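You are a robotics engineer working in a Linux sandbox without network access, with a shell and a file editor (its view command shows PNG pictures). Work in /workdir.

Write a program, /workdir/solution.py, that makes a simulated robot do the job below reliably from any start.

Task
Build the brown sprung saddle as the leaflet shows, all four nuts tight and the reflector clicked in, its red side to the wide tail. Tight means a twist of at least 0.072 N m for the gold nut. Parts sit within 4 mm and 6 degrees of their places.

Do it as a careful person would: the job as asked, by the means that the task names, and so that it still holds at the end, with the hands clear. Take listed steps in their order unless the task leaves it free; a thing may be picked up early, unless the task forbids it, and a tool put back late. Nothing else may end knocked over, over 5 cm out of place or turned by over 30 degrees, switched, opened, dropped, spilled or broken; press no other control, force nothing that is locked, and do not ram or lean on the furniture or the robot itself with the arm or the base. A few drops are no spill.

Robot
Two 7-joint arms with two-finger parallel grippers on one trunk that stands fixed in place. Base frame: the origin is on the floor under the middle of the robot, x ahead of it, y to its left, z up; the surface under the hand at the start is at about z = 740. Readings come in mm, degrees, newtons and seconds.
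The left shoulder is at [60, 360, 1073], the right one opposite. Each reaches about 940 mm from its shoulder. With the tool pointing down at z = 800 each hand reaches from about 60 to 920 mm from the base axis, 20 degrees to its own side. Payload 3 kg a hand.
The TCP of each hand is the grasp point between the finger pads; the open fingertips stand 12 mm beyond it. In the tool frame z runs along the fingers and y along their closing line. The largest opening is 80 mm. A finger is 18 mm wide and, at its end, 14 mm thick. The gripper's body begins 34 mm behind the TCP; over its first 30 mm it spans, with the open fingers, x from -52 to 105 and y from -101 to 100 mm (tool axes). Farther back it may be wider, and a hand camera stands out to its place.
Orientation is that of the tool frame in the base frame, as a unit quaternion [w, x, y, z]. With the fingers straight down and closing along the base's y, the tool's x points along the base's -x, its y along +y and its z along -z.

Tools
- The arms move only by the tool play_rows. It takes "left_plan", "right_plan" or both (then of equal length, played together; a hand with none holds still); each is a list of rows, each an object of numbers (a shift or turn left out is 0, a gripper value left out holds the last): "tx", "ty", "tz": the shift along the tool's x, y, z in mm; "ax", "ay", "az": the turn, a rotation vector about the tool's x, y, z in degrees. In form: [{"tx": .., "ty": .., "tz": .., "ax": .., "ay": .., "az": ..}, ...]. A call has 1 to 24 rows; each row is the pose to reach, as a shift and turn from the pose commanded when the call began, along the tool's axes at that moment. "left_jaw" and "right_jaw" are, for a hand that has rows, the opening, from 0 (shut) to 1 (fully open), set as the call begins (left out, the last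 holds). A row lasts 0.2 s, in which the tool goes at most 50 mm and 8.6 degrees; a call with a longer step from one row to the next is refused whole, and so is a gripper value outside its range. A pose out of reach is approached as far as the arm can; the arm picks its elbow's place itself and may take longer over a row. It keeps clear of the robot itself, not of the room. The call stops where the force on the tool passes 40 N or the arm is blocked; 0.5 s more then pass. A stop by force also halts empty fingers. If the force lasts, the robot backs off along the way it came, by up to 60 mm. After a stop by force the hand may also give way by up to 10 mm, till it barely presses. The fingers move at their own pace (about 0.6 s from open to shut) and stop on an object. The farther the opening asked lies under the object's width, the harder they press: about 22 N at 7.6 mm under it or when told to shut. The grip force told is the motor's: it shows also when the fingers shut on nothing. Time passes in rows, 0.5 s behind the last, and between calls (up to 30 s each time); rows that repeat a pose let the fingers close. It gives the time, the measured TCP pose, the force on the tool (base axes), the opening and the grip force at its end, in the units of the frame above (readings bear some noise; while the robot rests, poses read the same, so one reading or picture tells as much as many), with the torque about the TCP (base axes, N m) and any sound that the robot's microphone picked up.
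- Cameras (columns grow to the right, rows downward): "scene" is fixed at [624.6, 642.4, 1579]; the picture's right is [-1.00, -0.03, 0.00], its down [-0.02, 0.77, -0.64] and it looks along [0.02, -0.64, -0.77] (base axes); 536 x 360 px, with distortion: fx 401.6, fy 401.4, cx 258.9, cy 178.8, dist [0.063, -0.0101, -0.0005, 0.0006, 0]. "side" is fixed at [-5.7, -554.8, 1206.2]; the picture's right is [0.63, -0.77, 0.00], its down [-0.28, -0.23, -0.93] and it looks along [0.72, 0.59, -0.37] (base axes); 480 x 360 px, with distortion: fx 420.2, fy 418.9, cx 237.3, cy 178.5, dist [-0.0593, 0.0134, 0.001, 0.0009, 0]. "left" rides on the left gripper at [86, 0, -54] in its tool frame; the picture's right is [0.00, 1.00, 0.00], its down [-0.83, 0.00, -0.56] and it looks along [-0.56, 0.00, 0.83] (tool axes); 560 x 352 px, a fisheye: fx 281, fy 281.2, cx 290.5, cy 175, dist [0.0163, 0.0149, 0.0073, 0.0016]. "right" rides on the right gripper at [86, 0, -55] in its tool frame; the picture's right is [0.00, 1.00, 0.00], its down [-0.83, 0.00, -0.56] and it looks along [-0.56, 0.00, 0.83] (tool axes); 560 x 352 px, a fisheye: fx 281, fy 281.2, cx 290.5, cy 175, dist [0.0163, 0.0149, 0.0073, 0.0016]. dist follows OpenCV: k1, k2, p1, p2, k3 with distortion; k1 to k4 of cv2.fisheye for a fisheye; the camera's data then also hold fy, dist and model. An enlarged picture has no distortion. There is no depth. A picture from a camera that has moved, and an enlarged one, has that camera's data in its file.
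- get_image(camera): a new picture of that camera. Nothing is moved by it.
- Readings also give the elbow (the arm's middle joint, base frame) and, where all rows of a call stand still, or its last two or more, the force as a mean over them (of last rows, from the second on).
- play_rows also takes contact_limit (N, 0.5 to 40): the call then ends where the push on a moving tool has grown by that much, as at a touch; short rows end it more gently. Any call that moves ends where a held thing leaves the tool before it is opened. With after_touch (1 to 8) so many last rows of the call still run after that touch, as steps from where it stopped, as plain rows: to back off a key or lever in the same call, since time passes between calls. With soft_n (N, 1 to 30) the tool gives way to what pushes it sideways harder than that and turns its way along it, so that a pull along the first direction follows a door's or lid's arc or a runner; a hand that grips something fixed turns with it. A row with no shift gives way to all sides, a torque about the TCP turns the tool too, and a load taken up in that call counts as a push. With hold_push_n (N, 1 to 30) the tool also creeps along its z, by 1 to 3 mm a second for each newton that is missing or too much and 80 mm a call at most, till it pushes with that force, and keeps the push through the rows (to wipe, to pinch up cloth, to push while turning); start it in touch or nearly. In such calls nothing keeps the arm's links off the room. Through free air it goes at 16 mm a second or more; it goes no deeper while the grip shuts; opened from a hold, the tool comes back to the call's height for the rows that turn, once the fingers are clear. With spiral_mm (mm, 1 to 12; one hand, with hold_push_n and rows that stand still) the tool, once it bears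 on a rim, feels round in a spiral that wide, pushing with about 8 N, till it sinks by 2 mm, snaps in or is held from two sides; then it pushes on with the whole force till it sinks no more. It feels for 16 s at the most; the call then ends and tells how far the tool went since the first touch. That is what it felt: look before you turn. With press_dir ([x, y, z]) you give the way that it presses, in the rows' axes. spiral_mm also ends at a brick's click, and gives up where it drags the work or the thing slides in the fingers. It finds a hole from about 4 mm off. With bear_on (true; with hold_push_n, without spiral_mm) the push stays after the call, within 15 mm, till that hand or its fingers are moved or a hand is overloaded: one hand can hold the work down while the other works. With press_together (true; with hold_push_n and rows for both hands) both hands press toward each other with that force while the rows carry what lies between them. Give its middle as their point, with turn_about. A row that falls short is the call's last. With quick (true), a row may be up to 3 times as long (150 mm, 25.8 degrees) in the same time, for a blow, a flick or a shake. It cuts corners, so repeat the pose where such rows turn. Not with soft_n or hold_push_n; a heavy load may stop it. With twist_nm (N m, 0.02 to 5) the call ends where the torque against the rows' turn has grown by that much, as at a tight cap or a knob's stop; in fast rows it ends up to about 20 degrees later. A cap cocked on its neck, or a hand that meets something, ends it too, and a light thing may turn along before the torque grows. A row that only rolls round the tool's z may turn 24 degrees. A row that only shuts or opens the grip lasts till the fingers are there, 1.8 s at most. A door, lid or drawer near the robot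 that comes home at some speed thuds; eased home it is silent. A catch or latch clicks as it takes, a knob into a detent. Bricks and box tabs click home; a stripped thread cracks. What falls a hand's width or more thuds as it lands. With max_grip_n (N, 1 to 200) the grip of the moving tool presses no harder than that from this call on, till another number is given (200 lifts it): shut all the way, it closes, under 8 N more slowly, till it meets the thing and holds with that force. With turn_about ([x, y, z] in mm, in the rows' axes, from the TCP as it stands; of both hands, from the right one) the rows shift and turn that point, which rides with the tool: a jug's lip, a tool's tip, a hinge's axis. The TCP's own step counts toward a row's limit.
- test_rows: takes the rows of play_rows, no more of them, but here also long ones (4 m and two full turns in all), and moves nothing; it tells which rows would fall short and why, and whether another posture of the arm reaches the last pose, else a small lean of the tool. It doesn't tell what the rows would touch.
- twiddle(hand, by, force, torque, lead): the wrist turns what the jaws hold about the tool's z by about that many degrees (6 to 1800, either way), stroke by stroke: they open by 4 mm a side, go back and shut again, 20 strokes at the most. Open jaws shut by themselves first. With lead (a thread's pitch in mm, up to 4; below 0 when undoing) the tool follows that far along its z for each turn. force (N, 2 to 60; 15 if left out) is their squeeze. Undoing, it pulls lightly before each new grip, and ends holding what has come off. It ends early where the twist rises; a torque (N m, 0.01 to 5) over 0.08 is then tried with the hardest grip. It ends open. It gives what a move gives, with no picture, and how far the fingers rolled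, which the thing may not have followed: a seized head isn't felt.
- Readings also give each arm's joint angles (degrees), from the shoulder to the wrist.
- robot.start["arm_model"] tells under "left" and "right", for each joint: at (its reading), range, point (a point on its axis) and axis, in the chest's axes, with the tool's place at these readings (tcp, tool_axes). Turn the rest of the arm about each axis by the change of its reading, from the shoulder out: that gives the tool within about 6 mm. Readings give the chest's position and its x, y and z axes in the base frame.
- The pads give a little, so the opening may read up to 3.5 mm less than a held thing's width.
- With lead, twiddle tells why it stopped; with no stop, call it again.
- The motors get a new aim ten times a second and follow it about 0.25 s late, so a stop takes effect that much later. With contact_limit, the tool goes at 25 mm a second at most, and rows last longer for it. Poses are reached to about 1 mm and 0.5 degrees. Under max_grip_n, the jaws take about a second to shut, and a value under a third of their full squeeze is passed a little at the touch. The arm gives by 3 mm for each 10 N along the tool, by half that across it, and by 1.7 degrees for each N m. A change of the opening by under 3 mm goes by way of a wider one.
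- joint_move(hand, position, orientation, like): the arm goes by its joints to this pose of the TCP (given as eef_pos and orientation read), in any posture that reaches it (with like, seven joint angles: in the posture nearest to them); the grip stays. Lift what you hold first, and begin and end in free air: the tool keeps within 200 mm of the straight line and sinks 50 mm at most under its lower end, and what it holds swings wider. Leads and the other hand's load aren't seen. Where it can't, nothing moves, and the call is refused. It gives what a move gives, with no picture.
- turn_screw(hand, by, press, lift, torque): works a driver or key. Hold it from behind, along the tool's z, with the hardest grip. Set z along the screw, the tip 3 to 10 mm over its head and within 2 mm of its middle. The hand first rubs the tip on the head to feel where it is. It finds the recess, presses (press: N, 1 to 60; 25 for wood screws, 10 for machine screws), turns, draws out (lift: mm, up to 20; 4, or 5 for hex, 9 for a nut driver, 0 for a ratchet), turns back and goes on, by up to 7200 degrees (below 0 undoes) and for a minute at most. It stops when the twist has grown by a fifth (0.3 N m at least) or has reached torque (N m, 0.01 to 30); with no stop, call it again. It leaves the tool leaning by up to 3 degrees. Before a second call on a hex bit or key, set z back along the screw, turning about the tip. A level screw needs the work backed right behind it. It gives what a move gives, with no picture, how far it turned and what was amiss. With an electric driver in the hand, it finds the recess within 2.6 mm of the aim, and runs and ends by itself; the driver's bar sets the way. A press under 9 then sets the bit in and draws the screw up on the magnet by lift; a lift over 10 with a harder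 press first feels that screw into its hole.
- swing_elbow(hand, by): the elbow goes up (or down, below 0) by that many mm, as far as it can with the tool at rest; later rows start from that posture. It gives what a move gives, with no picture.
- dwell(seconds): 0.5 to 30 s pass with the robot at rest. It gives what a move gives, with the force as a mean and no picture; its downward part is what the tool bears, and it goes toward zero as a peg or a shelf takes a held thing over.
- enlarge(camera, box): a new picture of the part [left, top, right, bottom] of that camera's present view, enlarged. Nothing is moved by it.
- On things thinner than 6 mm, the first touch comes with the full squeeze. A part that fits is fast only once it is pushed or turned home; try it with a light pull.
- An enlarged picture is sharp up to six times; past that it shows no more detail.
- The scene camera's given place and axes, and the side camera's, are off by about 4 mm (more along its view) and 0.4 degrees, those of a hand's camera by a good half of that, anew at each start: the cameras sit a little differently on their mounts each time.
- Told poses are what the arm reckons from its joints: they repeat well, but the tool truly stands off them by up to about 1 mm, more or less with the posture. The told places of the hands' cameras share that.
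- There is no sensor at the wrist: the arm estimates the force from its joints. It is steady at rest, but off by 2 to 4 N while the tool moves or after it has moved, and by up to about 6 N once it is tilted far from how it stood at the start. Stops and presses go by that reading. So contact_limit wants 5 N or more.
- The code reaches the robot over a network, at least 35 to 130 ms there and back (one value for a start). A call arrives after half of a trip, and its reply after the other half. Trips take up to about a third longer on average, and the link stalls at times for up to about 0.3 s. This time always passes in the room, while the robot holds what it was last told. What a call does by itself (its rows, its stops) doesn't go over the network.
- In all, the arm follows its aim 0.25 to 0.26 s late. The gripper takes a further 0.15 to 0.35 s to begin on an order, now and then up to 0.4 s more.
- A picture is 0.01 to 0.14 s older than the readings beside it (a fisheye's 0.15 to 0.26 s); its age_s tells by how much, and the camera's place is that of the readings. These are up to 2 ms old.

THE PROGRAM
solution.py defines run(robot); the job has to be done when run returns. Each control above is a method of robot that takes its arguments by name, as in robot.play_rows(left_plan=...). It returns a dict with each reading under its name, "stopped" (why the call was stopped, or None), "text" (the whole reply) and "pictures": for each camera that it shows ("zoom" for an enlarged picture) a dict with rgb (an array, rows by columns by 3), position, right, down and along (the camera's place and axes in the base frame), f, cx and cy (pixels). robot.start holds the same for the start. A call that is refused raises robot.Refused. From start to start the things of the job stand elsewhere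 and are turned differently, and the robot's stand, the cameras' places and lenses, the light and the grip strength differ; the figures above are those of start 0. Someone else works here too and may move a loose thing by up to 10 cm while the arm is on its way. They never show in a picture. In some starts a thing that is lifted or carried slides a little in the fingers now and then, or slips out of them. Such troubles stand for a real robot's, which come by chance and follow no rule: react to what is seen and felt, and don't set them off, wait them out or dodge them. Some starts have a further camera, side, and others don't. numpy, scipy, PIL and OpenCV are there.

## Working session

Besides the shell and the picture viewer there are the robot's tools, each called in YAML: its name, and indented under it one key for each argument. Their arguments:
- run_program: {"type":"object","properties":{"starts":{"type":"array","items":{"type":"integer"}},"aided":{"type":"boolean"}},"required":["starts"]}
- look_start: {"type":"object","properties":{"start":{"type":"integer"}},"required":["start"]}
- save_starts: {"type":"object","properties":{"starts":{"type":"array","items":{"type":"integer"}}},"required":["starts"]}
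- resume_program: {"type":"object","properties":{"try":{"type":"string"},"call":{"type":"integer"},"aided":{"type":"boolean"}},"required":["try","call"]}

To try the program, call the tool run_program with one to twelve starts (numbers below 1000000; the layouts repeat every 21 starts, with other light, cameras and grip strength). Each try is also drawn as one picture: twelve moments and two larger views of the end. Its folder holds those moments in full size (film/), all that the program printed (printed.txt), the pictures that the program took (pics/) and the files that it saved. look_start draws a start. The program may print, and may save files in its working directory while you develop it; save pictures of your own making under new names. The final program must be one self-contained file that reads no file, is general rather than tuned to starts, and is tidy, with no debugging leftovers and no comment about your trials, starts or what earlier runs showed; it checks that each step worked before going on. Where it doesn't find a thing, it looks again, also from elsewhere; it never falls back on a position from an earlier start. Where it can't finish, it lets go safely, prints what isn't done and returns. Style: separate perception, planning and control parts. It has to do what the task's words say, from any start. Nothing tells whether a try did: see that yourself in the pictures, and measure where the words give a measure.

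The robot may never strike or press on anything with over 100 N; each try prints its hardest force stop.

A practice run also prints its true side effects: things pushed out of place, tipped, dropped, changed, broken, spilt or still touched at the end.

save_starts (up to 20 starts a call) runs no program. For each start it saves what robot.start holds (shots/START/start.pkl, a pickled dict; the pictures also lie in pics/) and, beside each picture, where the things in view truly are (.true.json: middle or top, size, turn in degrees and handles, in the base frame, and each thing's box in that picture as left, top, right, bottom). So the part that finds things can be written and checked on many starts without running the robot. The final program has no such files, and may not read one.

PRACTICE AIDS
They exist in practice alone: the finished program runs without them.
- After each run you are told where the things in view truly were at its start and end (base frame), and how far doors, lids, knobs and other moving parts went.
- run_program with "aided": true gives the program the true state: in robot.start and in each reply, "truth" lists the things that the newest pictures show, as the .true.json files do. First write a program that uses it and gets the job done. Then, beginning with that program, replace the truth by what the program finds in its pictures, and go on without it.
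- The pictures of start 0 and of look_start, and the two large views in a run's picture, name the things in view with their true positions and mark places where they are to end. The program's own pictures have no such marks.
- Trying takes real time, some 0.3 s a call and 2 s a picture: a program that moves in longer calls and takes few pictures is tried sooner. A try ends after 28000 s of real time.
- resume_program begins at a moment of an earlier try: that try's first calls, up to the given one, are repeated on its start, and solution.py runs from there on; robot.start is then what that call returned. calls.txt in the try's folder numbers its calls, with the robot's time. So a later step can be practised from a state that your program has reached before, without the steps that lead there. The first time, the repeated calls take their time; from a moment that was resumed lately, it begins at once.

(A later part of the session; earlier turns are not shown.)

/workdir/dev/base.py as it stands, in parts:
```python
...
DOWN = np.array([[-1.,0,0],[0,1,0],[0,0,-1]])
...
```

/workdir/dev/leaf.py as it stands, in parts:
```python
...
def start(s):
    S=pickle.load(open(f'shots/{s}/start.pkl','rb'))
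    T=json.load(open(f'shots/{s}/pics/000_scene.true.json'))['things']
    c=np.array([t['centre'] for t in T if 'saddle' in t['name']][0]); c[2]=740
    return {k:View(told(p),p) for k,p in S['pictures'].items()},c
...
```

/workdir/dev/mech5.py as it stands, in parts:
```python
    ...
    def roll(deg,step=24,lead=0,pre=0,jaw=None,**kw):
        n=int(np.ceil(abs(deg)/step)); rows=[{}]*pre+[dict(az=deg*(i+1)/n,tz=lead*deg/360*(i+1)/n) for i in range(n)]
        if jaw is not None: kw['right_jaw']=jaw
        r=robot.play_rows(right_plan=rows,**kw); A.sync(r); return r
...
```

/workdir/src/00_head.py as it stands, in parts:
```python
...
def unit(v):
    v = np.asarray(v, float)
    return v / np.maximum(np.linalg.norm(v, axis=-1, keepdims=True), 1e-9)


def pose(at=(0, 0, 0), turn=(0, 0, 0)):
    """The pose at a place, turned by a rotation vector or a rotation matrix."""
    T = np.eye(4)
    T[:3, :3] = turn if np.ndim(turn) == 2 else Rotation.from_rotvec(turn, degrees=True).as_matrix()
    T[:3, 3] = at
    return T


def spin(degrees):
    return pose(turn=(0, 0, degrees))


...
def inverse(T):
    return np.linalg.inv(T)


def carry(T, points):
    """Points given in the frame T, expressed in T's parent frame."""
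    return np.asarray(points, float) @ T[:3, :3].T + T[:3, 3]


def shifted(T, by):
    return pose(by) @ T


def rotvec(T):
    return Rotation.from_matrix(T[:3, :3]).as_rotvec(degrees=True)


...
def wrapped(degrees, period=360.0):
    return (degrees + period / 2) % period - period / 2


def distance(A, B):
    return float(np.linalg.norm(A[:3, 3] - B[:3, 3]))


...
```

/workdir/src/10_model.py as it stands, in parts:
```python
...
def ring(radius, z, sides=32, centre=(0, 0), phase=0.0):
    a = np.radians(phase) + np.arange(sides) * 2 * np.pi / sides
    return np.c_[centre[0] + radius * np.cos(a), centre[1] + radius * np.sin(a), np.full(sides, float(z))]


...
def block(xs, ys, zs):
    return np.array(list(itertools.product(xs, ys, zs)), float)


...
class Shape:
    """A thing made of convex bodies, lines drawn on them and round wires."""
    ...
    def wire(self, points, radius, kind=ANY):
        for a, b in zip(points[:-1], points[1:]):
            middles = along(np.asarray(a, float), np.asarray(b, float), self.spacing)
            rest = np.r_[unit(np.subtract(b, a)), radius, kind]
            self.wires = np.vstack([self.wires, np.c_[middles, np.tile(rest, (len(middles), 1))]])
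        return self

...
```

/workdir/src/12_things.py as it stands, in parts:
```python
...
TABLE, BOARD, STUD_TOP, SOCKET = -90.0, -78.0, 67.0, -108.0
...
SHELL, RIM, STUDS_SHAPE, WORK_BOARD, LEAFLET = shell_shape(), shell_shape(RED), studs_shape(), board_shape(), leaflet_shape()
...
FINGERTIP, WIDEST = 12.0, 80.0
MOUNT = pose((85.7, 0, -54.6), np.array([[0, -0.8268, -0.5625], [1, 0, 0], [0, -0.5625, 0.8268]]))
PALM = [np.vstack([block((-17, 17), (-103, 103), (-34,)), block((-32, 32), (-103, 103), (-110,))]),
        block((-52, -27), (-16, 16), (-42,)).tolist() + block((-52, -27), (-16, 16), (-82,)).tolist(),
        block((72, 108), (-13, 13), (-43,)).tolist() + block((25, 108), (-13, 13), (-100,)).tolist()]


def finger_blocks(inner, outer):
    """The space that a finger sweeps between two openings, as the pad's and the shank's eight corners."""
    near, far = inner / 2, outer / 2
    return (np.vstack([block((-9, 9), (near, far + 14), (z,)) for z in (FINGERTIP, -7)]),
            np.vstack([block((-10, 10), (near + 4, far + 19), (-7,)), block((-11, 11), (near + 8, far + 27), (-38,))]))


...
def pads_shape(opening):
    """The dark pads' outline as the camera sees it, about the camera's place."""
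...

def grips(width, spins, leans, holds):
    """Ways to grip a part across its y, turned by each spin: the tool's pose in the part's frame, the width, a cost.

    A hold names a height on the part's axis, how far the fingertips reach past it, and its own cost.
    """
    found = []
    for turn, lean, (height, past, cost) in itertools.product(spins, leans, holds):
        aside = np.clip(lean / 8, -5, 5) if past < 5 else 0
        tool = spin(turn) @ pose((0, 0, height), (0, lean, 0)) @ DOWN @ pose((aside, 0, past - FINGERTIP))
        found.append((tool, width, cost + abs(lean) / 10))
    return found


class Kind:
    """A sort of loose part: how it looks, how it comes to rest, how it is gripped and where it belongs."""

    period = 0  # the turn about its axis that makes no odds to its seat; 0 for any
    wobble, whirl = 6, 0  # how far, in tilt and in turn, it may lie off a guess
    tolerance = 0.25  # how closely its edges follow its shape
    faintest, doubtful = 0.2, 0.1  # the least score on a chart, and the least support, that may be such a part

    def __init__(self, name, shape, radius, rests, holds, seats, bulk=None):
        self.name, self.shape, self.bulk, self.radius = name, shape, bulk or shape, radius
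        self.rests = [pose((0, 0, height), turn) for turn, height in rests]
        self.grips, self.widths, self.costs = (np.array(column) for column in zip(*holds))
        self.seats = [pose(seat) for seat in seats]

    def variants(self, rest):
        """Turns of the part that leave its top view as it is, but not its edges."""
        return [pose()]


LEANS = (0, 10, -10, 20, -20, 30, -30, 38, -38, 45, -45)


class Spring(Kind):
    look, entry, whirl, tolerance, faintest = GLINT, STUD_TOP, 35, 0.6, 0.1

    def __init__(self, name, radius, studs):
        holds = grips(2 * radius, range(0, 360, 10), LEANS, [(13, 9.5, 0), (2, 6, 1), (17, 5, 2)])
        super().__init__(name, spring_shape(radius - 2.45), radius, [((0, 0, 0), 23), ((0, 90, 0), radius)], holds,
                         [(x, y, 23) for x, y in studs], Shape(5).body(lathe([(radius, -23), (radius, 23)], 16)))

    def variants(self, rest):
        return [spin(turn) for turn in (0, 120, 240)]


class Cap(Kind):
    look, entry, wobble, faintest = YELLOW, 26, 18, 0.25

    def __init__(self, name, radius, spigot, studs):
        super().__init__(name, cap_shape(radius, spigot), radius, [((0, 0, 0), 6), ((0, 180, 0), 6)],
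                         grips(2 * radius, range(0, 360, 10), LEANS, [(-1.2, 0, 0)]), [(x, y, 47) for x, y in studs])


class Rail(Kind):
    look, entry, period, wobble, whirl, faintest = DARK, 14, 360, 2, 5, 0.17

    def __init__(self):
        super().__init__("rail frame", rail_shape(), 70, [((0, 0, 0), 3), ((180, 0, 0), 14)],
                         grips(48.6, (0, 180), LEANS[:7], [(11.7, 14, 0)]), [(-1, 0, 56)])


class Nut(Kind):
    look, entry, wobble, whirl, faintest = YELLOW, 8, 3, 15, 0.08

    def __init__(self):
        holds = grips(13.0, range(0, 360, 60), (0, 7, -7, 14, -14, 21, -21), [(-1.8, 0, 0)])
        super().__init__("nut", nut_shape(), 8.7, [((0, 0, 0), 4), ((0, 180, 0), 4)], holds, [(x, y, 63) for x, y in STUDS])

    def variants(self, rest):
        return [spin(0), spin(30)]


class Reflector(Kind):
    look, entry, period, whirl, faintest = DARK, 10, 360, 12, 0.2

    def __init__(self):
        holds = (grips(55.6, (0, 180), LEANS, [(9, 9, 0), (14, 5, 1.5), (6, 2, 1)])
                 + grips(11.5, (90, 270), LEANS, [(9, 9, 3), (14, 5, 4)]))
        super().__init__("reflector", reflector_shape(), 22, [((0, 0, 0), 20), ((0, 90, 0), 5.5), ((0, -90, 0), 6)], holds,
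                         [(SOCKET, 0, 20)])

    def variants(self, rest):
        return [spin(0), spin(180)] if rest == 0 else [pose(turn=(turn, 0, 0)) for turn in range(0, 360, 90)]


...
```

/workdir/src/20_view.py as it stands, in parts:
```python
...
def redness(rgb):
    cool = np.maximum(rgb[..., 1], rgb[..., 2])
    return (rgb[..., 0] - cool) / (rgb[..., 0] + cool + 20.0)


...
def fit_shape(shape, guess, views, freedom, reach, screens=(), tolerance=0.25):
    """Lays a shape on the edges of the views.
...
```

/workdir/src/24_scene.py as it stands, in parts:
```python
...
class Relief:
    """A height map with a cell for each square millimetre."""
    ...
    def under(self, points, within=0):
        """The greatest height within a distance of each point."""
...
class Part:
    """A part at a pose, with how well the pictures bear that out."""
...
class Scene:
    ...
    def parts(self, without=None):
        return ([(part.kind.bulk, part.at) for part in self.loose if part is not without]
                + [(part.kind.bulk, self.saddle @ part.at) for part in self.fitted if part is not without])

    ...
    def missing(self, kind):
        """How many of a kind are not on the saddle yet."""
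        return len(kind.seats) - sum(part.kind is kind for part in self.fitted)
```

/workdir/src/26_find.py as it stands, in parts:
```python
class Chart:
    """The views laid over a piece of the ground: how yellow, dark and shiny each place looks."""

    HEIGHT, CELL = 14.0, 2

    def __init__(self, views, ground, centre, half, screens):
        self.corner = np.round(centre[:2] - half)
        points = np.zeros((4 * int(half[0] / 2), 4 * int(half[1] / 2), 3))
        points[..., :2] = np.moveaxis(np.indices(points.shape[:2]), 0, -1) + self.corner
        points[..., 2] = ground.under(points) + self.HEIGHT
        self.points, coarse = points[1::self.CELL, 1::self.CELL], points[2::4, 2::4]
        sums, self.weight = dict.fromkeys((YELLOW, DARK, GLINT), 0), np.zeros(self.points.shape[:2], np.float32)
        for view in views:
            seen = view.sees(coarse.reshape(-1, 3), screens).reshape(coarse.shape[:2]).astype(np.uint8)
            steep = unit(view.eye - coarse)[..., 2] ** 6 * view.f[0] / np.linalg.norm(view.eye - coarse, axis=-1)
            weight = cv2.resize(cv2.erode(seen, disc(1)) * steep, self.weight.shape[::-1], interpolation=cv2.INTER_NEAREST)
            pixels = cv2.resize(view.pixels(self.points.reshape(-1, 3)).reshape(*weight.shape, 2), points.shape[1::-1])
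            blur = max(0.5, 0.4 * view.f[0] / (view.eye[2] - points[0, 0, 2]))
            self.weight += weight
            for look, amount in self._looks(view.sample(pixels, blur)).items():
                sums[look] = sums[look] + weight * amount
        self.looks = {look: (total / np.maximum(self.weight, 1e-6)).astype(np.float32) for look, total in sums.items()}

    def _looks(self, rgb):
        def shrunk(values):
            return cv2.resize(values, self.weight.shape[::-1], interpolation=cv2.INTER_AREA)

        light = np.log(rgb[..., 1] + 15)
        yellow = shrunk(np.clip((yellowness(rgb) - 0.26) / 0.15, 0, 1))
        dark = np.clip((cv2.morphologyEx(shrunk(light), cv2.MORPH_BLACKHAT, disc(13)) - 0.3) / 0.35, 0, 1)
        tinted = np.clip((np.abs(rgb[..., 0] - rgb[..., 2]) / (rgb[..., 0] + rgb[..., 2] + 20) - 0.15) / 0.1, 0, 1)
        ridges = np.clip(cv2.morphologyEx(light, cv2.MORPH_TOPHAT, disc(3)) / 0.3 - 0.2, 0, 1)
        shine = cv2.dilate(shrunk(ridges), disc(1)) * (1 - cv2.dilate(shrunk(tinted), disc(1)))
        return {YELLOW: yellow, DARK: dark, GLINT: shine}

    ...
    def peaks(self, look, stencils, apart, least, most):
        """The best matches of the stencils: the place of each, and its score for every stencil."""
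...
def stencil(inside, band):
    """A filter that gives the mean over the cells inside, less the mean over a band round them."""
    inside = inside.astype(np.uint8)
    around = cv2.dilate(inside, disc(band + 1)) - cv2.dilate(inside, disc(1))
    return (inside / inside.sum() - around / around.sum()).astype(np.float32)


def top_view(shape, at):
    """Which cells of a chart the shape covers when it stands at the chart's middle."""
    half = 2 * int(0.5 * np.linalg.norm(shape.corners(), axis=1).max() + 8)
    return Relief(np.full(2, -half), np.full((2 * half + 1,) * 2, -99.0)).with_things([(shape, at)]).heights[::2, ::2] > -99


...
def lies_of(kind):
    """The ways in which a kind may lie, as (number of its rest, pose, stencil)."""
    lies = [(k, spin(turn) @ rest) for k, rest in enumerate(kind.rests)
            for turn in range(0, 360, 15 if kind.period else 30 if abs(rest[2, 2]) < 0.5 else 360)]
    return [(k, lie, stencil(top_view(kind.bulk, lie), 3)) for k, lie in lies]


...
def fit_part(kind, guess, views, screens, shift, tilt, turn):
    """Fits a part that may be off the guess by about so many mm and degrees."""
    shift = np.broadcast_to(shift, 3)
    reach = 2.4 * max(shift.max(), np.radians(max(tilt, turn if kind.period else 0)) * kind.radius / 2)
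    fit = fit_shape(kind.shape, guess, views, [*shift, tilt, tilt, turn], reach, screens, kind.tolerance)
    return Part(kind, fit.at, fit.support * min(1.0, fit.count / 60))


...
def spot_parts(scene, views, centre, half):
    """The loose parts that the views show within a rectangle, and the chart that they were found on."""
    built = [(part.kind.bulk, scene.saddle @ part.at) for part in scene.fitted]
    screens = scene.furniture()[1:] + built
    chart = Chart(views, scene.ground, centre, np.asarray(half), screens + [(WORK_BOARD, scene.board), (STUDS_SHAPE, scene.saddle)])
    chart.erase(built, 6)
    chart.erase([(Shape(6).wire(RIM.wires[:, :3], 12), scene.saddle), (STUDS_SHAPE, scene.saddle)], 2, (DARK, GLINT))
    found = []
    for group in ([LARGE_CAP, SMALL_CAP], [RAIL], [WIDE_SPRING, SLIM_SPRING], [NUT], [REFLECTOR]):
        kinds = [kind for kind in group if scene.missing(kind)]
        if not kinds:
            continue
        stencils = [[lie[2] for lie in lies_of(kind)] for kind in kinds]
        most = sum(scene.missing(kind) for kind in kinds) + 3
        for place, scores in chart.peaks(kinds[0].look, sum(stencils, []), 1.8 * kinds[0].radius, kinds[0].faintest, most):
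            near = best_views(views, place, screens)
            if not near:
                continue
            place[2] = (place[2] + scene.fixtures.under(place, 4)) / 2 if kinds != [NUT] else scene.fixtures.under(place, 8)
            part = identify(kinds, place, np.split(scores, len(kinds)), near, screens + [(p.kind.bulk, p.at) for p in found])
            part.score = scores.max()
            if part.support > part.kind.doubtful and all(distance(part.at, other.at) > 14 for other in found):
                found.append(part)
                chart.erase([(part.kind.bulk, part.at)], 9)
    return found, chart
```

```bash
cd /workdir && python3 - <<'E'
p='src/12_things.py'; s=open(p).read()
old=s[s.index("PALM = ["):s.index("def finger_blocks")]
s=s.replace(old,'''PALM = [np.vstack([block((-17, 17), (-103, 103), (-34,)), block((-32, 32), (-103, 103), (-110,))]),
        np.vstack([block((-52, -27), (-16, 16), (z,)) for z in (-42, -82)]),
        np.vstack([block((72, 108), (-13, 13), (-43,)), block((25, 108), (-13, 13), (-100,))])]


''')
old=s[s.index("def grips("):s.index("class Kind:")]
s=s.replace(old,'''def grip_pose(turn, lean, height, past):
    """The tool's pose in a part's frame: it closes across the part's axis, its tips reaching past that height on it."""
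    aside = np.clip(lean / 8, -5, 5) if past < 5 else 0
    return spin(turn) @ pose((0, 0, height), (0, lean, 0)) @ DOWN @ pose((aside, 0, past - FINGERTIP))


def grips(width, turns, leans, holds, lean_cost=0.1):
    """The ways to grip a part, as (pose, width, cost); a hold is (height, past, cost)."""
    return [(grip_pose(turn, lean, height, past), width, cost + abs(lean) * lean_cost)
            for turn, lean, (height, past, cost) in itertools.product(turns, leans, holds)]


''')
s=s.replace("    period = 0  # the turn about its axis that makes no odds to its seat; 0 for any\n","    turns = None  # for a part that may sit at any turn about its axis: at how many turns its grips are listed\n")
s=s.replace("look, entry, whirl, tolerance, faintest = GLINT, STUD_TOP, 35, 0.6, 0.1","look, entry, turns, whirl, tolerance, faintest = GLINT, STUD_TOP, 36, 35, 0.6, 0.1")
s=s.replace("look, entry, wobble, faintest = YELLOW, 26, 18, 0.25","look, entry, turns, wobble, faintest = YELLOW, 26, 36, 18, 0.25")
s=s.replace("look, entry, period, wobble, whirl, faintest = DARK, 14, 360, 2, 5, 0.17","look, entry, wobble, whirl, faintest, doubtful = DARK, 14, 2, 5, 0.2, 0.25")
s=s.replace("look, entry, wobble, whirl, faintest = YELLOW, 8, 3, 15, 0.08","look, entry, turns, wobble, whirl, faintest = YELLOW, 8, 6, 3, 15, 0.08")
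s=s.replace("look, entry, period, whirl, faintest = DARK, 10, 360, 12, 0.2","look, entry, whirl, faintest, doubtful = DARK, 10, 12, 0.2, 0.25")
s=s.replace("[(-1.8, 0, 0)])","[(-1.5, 0, 0)], 0.25)")
s=s.replace('''        return [pose()]


LEANS''','''        return [pose()]

    def aliases(self, at):
        """The poses that stand for the same lie of the part."""
        return [at]


LEANS''')
s=s.replace('''        return [spin(turn) for turn in (0, 120, 240)]
''','''        return [spin(turn) for turn in (0, 120, 240)]

    def aliases(self, at):
        return sorted([at, at @ pose(turn=(180, 0, 0))], key=lambda T: -T[2, 2])
''')
open(p,'w').write(s)
p='src/26_find.py'; s=open(p).read()
s=s.replace("15 if kind.period else 30 if","15 if not kind.turns else 30 if").replace("turn if kind.period else 0","0 if kind.turns else turn")
s=s.replace("dict.fromkeys((YELLOW, DARK, GLINT), 0)","dict.fromkeys((YELLOW, DARK, GLINT, RED), 0)")
s=s.replace("        return {YELLOW: yellow, DARK: dark, GLINT: shine}","        red = shrunk(np.clip((redness(rgb) - 0.12) / 0.1, 0, 1)) * (1 - yellow)\n        return {YELLOW: yellow, DARK: dark, GLINT: shine, RED: red}")
s=s.replace("how yellow, dark and shiny","how yellow, dark, shiny and red")
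s=s.replace("    return Part(kind, fit.at, fit.support * min(1.0, fit.count / 60))","    return Part(kind, fit.at, fit.support * min(1.0, fit.count / 40))")
s=s.replace("most = sum(scene.missing(kind) for kind in kinds) + 3","most = sum(scene.missing(kind) for kind in kinds) + 4")
s+='''

def find_saddle(views, table):
    """The saddle's pose by its brown rim, or None."""
    ground = Relief(np.array([200, -500]), np.full((900, 1000), table - TABLE - 6))
    chart = Chart(views, ground, np.array([650, 0]), np.array([400, 450]), ())
    turns = [spin(turn) for turn in range(0, 360, 15)]
    rim = Shape(6).wire(RIM.wires[:, :3], 10)
    fits = []
    for place, scores in chart.peaks(RED, [stencil(top_view(rim, turn), 5) for turn in turns], 60, 0.1, 2):
        for flip in (spin(0), spin(180)):
            guess = pose([*place[:2], table - TABLE]) @ turns[scores.argmax()] @ flip
            fits.append(fit_shape(RIM, guess, views, [10, 10, 4, 0.3, 0.3, 8], 30, tolerance=2))
    best = max(fits, key=lambda fit: fit.support, default=None)
    return best.at if best and best.support > 0.2 else None


def find_leaflet(views, board):
    """The leaflet's pose, searched for beyond the saddle, or None."""
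    starts = itertools.product((200, 260, 320), (-120, -40, 40, 120), (-12, 12))
    fits = [fit_shape(LEAFLET, board @ pose((x, y, TABLE), (0, 0, turn)), views, [25, 30, 2, 0.3, 0.3, 7], 60,
                      [(SHELL, board)], 2) for x, y, turn in starts]
    best = max(fits, key=lambda fit: fit.support)
    return best.at if best.support > 0.3 else None


def find_mount(views):
    """The camera's true pose on the hand, from views of the open fingers told in the tool's frame."""
    fit = fit_shape(pads_shape(WIDEST), pose(MOUNT[:3, 3]), views, [2.5, 2.5, 2.5, 0.2, 0.2, 0.2], 8, tolerance=0.12)
    return Fit(pose(MOUNT[:3, 3]) @ inverse(fit.at) @ MOUNT, fit.support, fit.count)


def fit_saddle(scene, views, shift, rise, turn, screens=()):
    """The saddle's pose by its studs and socket, from where it was last seen."""
    screens = [(SHELL, scene.saddle), *scene.parts(), *screens]
    return fit_shape(STUDS_SHAPE, scene.saddle, views, [shift, shift, rise, 0.05, 0.05, turn], 2.5 * shift, screens)


def fit_held(held, views):
    """The pose of the part in the fingers, from views told in the tool's frame."""
    kind = held.kind

    def fitted(guess, shift, swivel):
        freedom = [shift, 0.3, shift, 0.7, swivel, 0.7]
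        fit = fit_shape(kind.shape, guess, views, freedom, 2.5 * shift, tolerance=kind.tolerance)
        return Part(kind, fit.at, fit.support)

    near = fitted(held.at, 1.5, 2)
    slid = max((fitted(pose(turn=(0, swivel, 0)) @ held.at, 4, 6) for swivel in (-14, 0, 14)), key=lambda part: part.support)
    slid = fitted(slid.at, 1.5, 2)
    return slid if slid.support > 1.15 * near.support else near
'''
open(p,'w').write(s)
E
cat > src/30_plan.py <<'E'


# ======================================================================================================================
# Planning
# ======================================================================================================================

GAPE = 12.0  # how much wider than a part the fingers open round it
CRUISE = 12.0  # the room that a travelling hand keeps under itself
NEVER = 1e3  # the cost of what cannot be done


def raised(T, by):
    return shifted(T, by * UP)


class Reach:
    """Which tool poses suit one arm."""

    LONGEST, HAND, OFFSET, TURN = 712.0, 206.8, 88.0, 145.0

    def __init__(self, shoulder):
        self.shoulder = shoulder
        self.side = np.sign(shoulder[1])

    def wrist(self, tools):
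        axes = tools[..., :3, 2]
        tops = tools[..., :3, 3] - self.HAND * axes
        inward = self.shoulder - tops
        return tops + self.OFFSET * unit(inward - axes * (inward * axes).sum(-1, keepdims=True))

    def stretch(self, tools):
        return np.linalg.norm(self.wrist(tools) - self.shoulder, axis=-1)

    def turn(self, tools):
        """The tool's turn about the vertical: the middle of the wrist's range there, and how far it is from that."""
        A, out = tools @ DOWN, self.wrist(tools) - self.shoulder
        middle = np.degrees(np.arctan2(out[..., 1], out[..., 0])) - 45 * self.side
        return middle, wrapped(np.degrees(np.arctan2(A[..., 1, 0] - A[..., 0, 1], A[..., 0, 0] + A[..., 1, 1])) - middle)

    def strain(self, tools):
        stretch, turn = self.stretch(tools), np.abs(self.turn(tools)[1])
        cost = (np.maximum(stretch - 685, 0) / 15) ** 2 + (np.maximum(turn - 100, 0) / 35) ** 2
        return np.where((stretch > self.LONGEST) | (turn > self.TURN), NEVER, cost)

    def effort(self, start, tools):
        """The cost of turning the hand from the start to each pose."""
        return np.abs(sum(self.turn(tools)) - sum(self.turn(start))) / 120

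    def pulled_in(self, tool, longest=LONGEST):
        """The pose, moved toward the shoulder as far as it takes to reach it."""
        for _ in range(3):
            inward = unit((self.shoulder - self.wrist(tool)) * (1, 1, 0))
            tool = shifted(tool, inward * max(0.0, self.stretch(tool) - longest))
        return tool

    def path(self, start, goal, step, turn_step=8.0):
        """Poses along a straight line, turning the way that keeps the wrist within its range."""
        turns = [sum(self.turn(T)) for T in (start, goal)]
        leans = [rotvec(T @ DOWN @ spin(-turn)) for T, turn in zip((start, goal), turns)]
        swept = np.hypot(turns[1] - turns[0], np.linalg.norm(leans[1] - leans[0]))
        count = max(1, int(np.ceil(max(distance(start, goal) / step, swept / turn_step))))
        while True:
            poses = [pose(start[:3, 3] + s * (goal - start)[:3, 3], leans[0] + s * (leans[1] - leans[0]))
                     @ spin(turns[0] + s * (turns[1] - turns[0])) @ DOWN for s in np.linspace(0, 1, count + 1)]
            if all(np.linalg.norm(rotvec(inverse(a) @ b)) < turn_step + 0.3 for a, b in zip(poses, poses[1:])):
                return poses[1:]
            count += 1


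def skin(corners, spacing):
    """Points over the faces of a six-sided body, given as two rectangles of four corners."""
    grid = np.reshape(corners, (2, 2, 2, 3))
    for axis in range(3):
        count = int(np.ceil(np.linalg.norm(np.diff(grid, axis=axis), axis=-1).max() / spacing)) + 1
        grid = np.linspace(grid.take(0, axis), grid.take(1, axis), count, axis=axis)
    outer = np.ones(grid.shape[:3], bool)
    outer[1:-1, 1:-1, 1:-1] = False
    return grid[outer]


@functools.lru_cache(maxsize=None)
def hand_points(inner, outer):
    """Points on the pads, and on the rest of the hand, for fingers that sweep between two openings."""
    pad, shank = finger_blocks(inner, outer)
    pad, shank = skin(pad, 4.5), skin(shank, 9)
    return (np.vstack([pad, pad * (1, -1, 1)]),
            np.vstack([shank, shank * (1, -1, 1)] + [skin(body, 12) for body in PALM]))


def gap_under(tools, points, relief, within):
    placed = np.float32(points) @ np.float32(tools[:, :3, :3]).swapaxes(1, 2) + np.float32(tools[:, None, :3, 3])
    return (placed[..., 2] - relief.under(placed, within)).min(1)


def headroom(reach, tools, relief, inner, outer, berth=0, held=None):
    """How far each tool pose could sink before the hand, what it holds or the forearm came too near anything."""
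    tools = np.reshape(tools, (-1, 4, 4))
    pads, rest = hand_points(round(inner), round(outer))
    gaps = [gap_under(tools, pads, relief, 2 + berth) - 1, gap_under(tools, rest, relief, 5 + berth) - 3]
    if held is not None:
        gaps.append(gap_under(tools, carry(held.at, held.kind.bulk.corners()), relief, 5 + berth) - 2)
    wrists, underside = reach.wrist(tools), np.vstack([-UP, ring(0.75, -0.66, 6)])
    balls = [(tools[:, :3, 3] - back * tools[:, :3, 2], radius) for back, radius in ((150, 62), (reach.HAND, 58))]
    balls += [(wrists + length * unit(reach.shoulder - wrists), 58) for length in (0, 70, 140, 210)]
    for centres, radius in balls:
        points = centres[:, None] + radius * underside
        gaps.append((points[..., 2] - relief.under(points, 20)).min(1))
    return np.min(gaps, axis=0)


def lacking(arm, tools, relief):
    """How much higher each pose has to be for the arm to travel there."""
    return CRUISE - headroom(arm.reach, tools, relief, arm.width if arm.held else 0, WIDEST, 4, arm.held)


def aloft(arm, tool, relief, at_least=0.0):
    """The lowest pose over this one that the arm may travel to."""
    return raised(tool, max(at_least, lacking(arm, tool, relief)[0] + 0.5))


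def plan_route(arm, goal, relief):
    """The corners of a free way to the goal: up as far as needed, across and down."""
    poses = np.array([arm.aim] + arm.reach.path(arm.aim, goal, 8, 4))
    lacks = lacking(arm, poses, relief)
    if lacks.max() < 2:
        return [goal]
    level = (poses[:, 2, 3] + lacks).max() + 8
    corners = [arm.reach.pulled_in(raised(T, level - T[2, 3]), 716) for T in (arm.aim, goal) if T[2, 3] < level]
    return corners + [goal]


def pose_costs(arm, tools, widths, relief, shunned=()):
    """The cost of standing at each tool pose round a part of that width, with room to open the fingers."""
    widths = np.broadcast_to(widths, len(tools))
    costs = arm.reach.strain(tools) + arm.reach.effort(arm.aim, tools)
    costs += NEVER * ((tools[:, 2, 2] > -0.6) | (np.abs(tools[:, 2, 1]) > 0.22)) + 12 * np.abs(tools[:, 2, 1])
    for width in np.unique(widths):
        for berth, cost in ((0, NEVER), (2, 1.5), (4, 0.7)):
            open_ = np.flatnonzero((costs < NEVER) & (widths == width))
            if len(open_):
                costs[open_] += cost * (headroom(arm.reach, tools[open_], relief, width + 2, width + GAPE, berth) < 0)
    for failed in shunned:
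        alike = np.einsum("nij,ij->n", tools[:, :3, :3], failed[:3, :3]) > 2.8
        costs += 5 * (alike & (np.linalg.norm(tools[:, :3, 3] - failed[:3, 3], axis=1) < 25))
    return costs


def setting_costs(arm, kind, place, relief):
    """For each grip of a kind, the cost of setting the part down at a place with it."""
    costs = pose_costs(arm, place @ kind.grips, kind.widths, relief)
    return np.tile(costs.reshape(kind.turns, -1).min(0), kind.turns) if kind.turns else costs


class Pick:
    """A way to pick a part up, for its seat or else for a spare place on the board."""

    def __init__(self, arm, at, grip, width, cost, spare):
        self.arm, self.at, self.grip, self.width, self.cost, self.spare = arm, at, grip, width, cost, spare


def spare_places(scene, kind, relief, most=6):
    """Free places on the board where a part of this kind can stand, the roomiest first."""
    level = scene.board[2, 3] + BOARD
    room = cv2.distanceTransform((np.abs(relief.heights - level) < 3).astype(np.uint8), cv2.DIST_L2, 3)
    places = []
    while len(places) < most and room.max() > kind.radius + 12:
        i, j = np.unravel_index(room.argmax(), room.shape)
        places.append(pose([*(relief.corner + (i, j)), level]) @ kind.rests[0])
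        cv2.circle(room, (int(j), int(i)), 70, 0, -1)
    return places


def plan_pick(arms, scene, part, seat, shunned):
    """The cheapest way to pick the part up so that it can go on to its seat, at once or after a regrip; or None."""
    kind, relief = part.kind, scene.relief(without=part)
    seating = {arm: setting_costs(arm, kind, scene.saddle @ seat, relief) for arm in arms}
    taking = [(arm, at, kind.costs + 1.5 * arm.parked + pose_costs(arm, at @ kind.grips, kind.widths, relief, shunned))
              for arm in arms for at in kind.aliases(part.at)]
    taking = [(arm, at, costs) for arm, at, costs in taking if costs.min() < NEVER]

    def cheapest(onward, spare):
        picks = [Pick(arm, at, kind.grips[k], kind.widths[k], total[k], spare) for arm, at, costs in taking
                 for total in [costs + onward(arm)] for k in [total.argmin()]]
        return min(picks, key=lambda pick: pick.cost)

    if not taking:
        return None
    best = cheapest(lambda arm: seating[arm] + kind.costs, None)
    for spare in spare_places(scene, kind, relief) if best.cost > 9 else ():
        second = min((2 * kind.costs + pose_costs(arm, spare @ kind.grips, kind.widths, relief) + seating[arm]).min()
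                     for arm in arms)
        pick = cheapest(lambda arm: setting_costs(arm, kind, spare, relief) + second + 2, spare)
        best = min(best, pick, key=lambda pick: pick.cost)
    return best if best.cost < NEVER else None


def plan_setting(arm, place, relief, any_turn, sweep=0):
    """The turn of the held part, about its axis, with which to set it down at a place; or None.

    With a sweep, the hand is to have room for turning the part on by so many degrees.
    """
    turns = np.arange(0, 360, 10) if any_turn else np.zeros(1)
    tools = np.array([place @ spin(turn) @ inverse(arm.held.at) for turn in turns])
    costs = pose_costs(arm, tools, arm.width + 1, relief)
    for k in range(1, sweep // 10 + 1):
        costs = costs + np.minimum(np.roll(pose_costs(arm, tools, arm.width + 1, relief), k), 3) / 2
    return spin(turns[costs.argmin()]) if costs.min() < NEVER else None


def hidden_share(eyes, points, relief):
    """For each eye, the share of the points that the relief hides from it."""
    rays = points + (eyes[:, None] - points) * np.linspace(0.08, 0.9, 40)[:, None, None, None]
    return (relief.under(rays) > rays[..., 2]).any(0).mean(1)


def plan_vantage(arm, target, radius, relief, shunned=()):
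    """Two poses side by side from which the hand's camera sees the target well, and their cost."""
    sideways = np.cross(unit((target - arm.reach.shoulder) * (1, 1, 0)), UP)
    options = list(itertools.product(range(0, 360, 20), (0, 15, 30), (105, 140, 180, 230), (-45, 0, 45)))
    pairs = np.array([[pose(target, lean * sideways) @ spin(turn) @ DOWN @ pose((0, aside + half, -depth))
                       for half in (-50, 50)] for turn, lean, depth, aside in options])
    costs = np.array([lean / 12 + depth / 50 + abs(aside) / 60 for _, lean, depth, aside in options])
    probes = target + np.vstack([ring(radius, 0, 6), 0 * UP])
    for tools in pairs.swapaxes(0, 1):
        costs += arm.reach.strain(tools) / 2 + arm.reach.effort(arm.aim, tools) / 2 + NEVER * (lacking(arm, tools, relief) > 0)
        costs += 6 * hidden_share((tools @ MOUNT)[:, :3, 3], probes, relief)
        for used in shunned:
            costs += 2 * (np.linalg.norm((tools @ MOUNT)[:, :3, 3] - (used @ MOUNT)[:3, 3], axis=1) < 70)
    return sorted(pairs[costs.argmin()], key=lambda tool: distance(tool, arm.aim)), costs.min()


class Strokes:
    """A run of equal strokes that turn a nut clockwise from a first tool pose."""

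    def __init__(self, arm, start, sweep, upright, cost):
        self.arm, self.start, self.sweep, self.upright, self.cost = arm, start, sweep, upright, cost


def plan_strokes(arms, nut, relief, descent):
    """The best strokes for a nut on its stud, with room for it to come down by the descent; or None."""
    turns, options = np.arange(0, -360, -5), []
    for arm, lean, (height, shallow) in itertools.product(arms, (0, 7, -7, 14, -14, 21, -21), ((-1.5, 0), (0, 1.2))):
        tools = np.array([nut @ grip_pose(turn, lean, height, 0) for turn in turns])
        costs = arm.reach.strain(tools) + NEVER * (headroom(arm.reach, tools, relief, 14, 21) < descent)
        for first, sweep in itertools.product(range(0, len(turns), 12), (60, 120, 180)):
            worst = np.roll(costs, -first)[:sweep // 5 + 1].max()
            cost = worst + 240 / sweep + shallow + abs(lean) / 5 + 2 * arm.parked + arm.reach.effort(arm.aim, tools[first]) / 3
            options.append(Strokes(arm, tools[first], sweep, lean == 0, cost))
    best = min(options, key=lambda strokes: strokes.cost)
    return best if best.cost < NEVER else None


def survey_poses(reach, board, round_):
    """Poses from which one arm looks over its half of the work place; each round looks from elsewhere."""
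    rounds = [[(-190, 230, 210, 0), (-60, 250, 210, 0), (70, 210, 210, 0)],
              [(120, 70, 230, 80), (110, 300, 200, 80), (-110, 320, 200, 80), (-120, 40, 230, 80)],
              [(-230, 60, 250, 0), (-150, 400, 230, 0), (60, 400, 230, 0), (130, 60, 260, 0)]]
    return [reach.pulled_in(board @ pose((x, reach.side * y, z), (0, 0, -reach.side * turn)) @ DOWN, 700)
            for x, y, z, turn in rounds[round_ % len(rounds)]]
E
```

```text
(no output)
```

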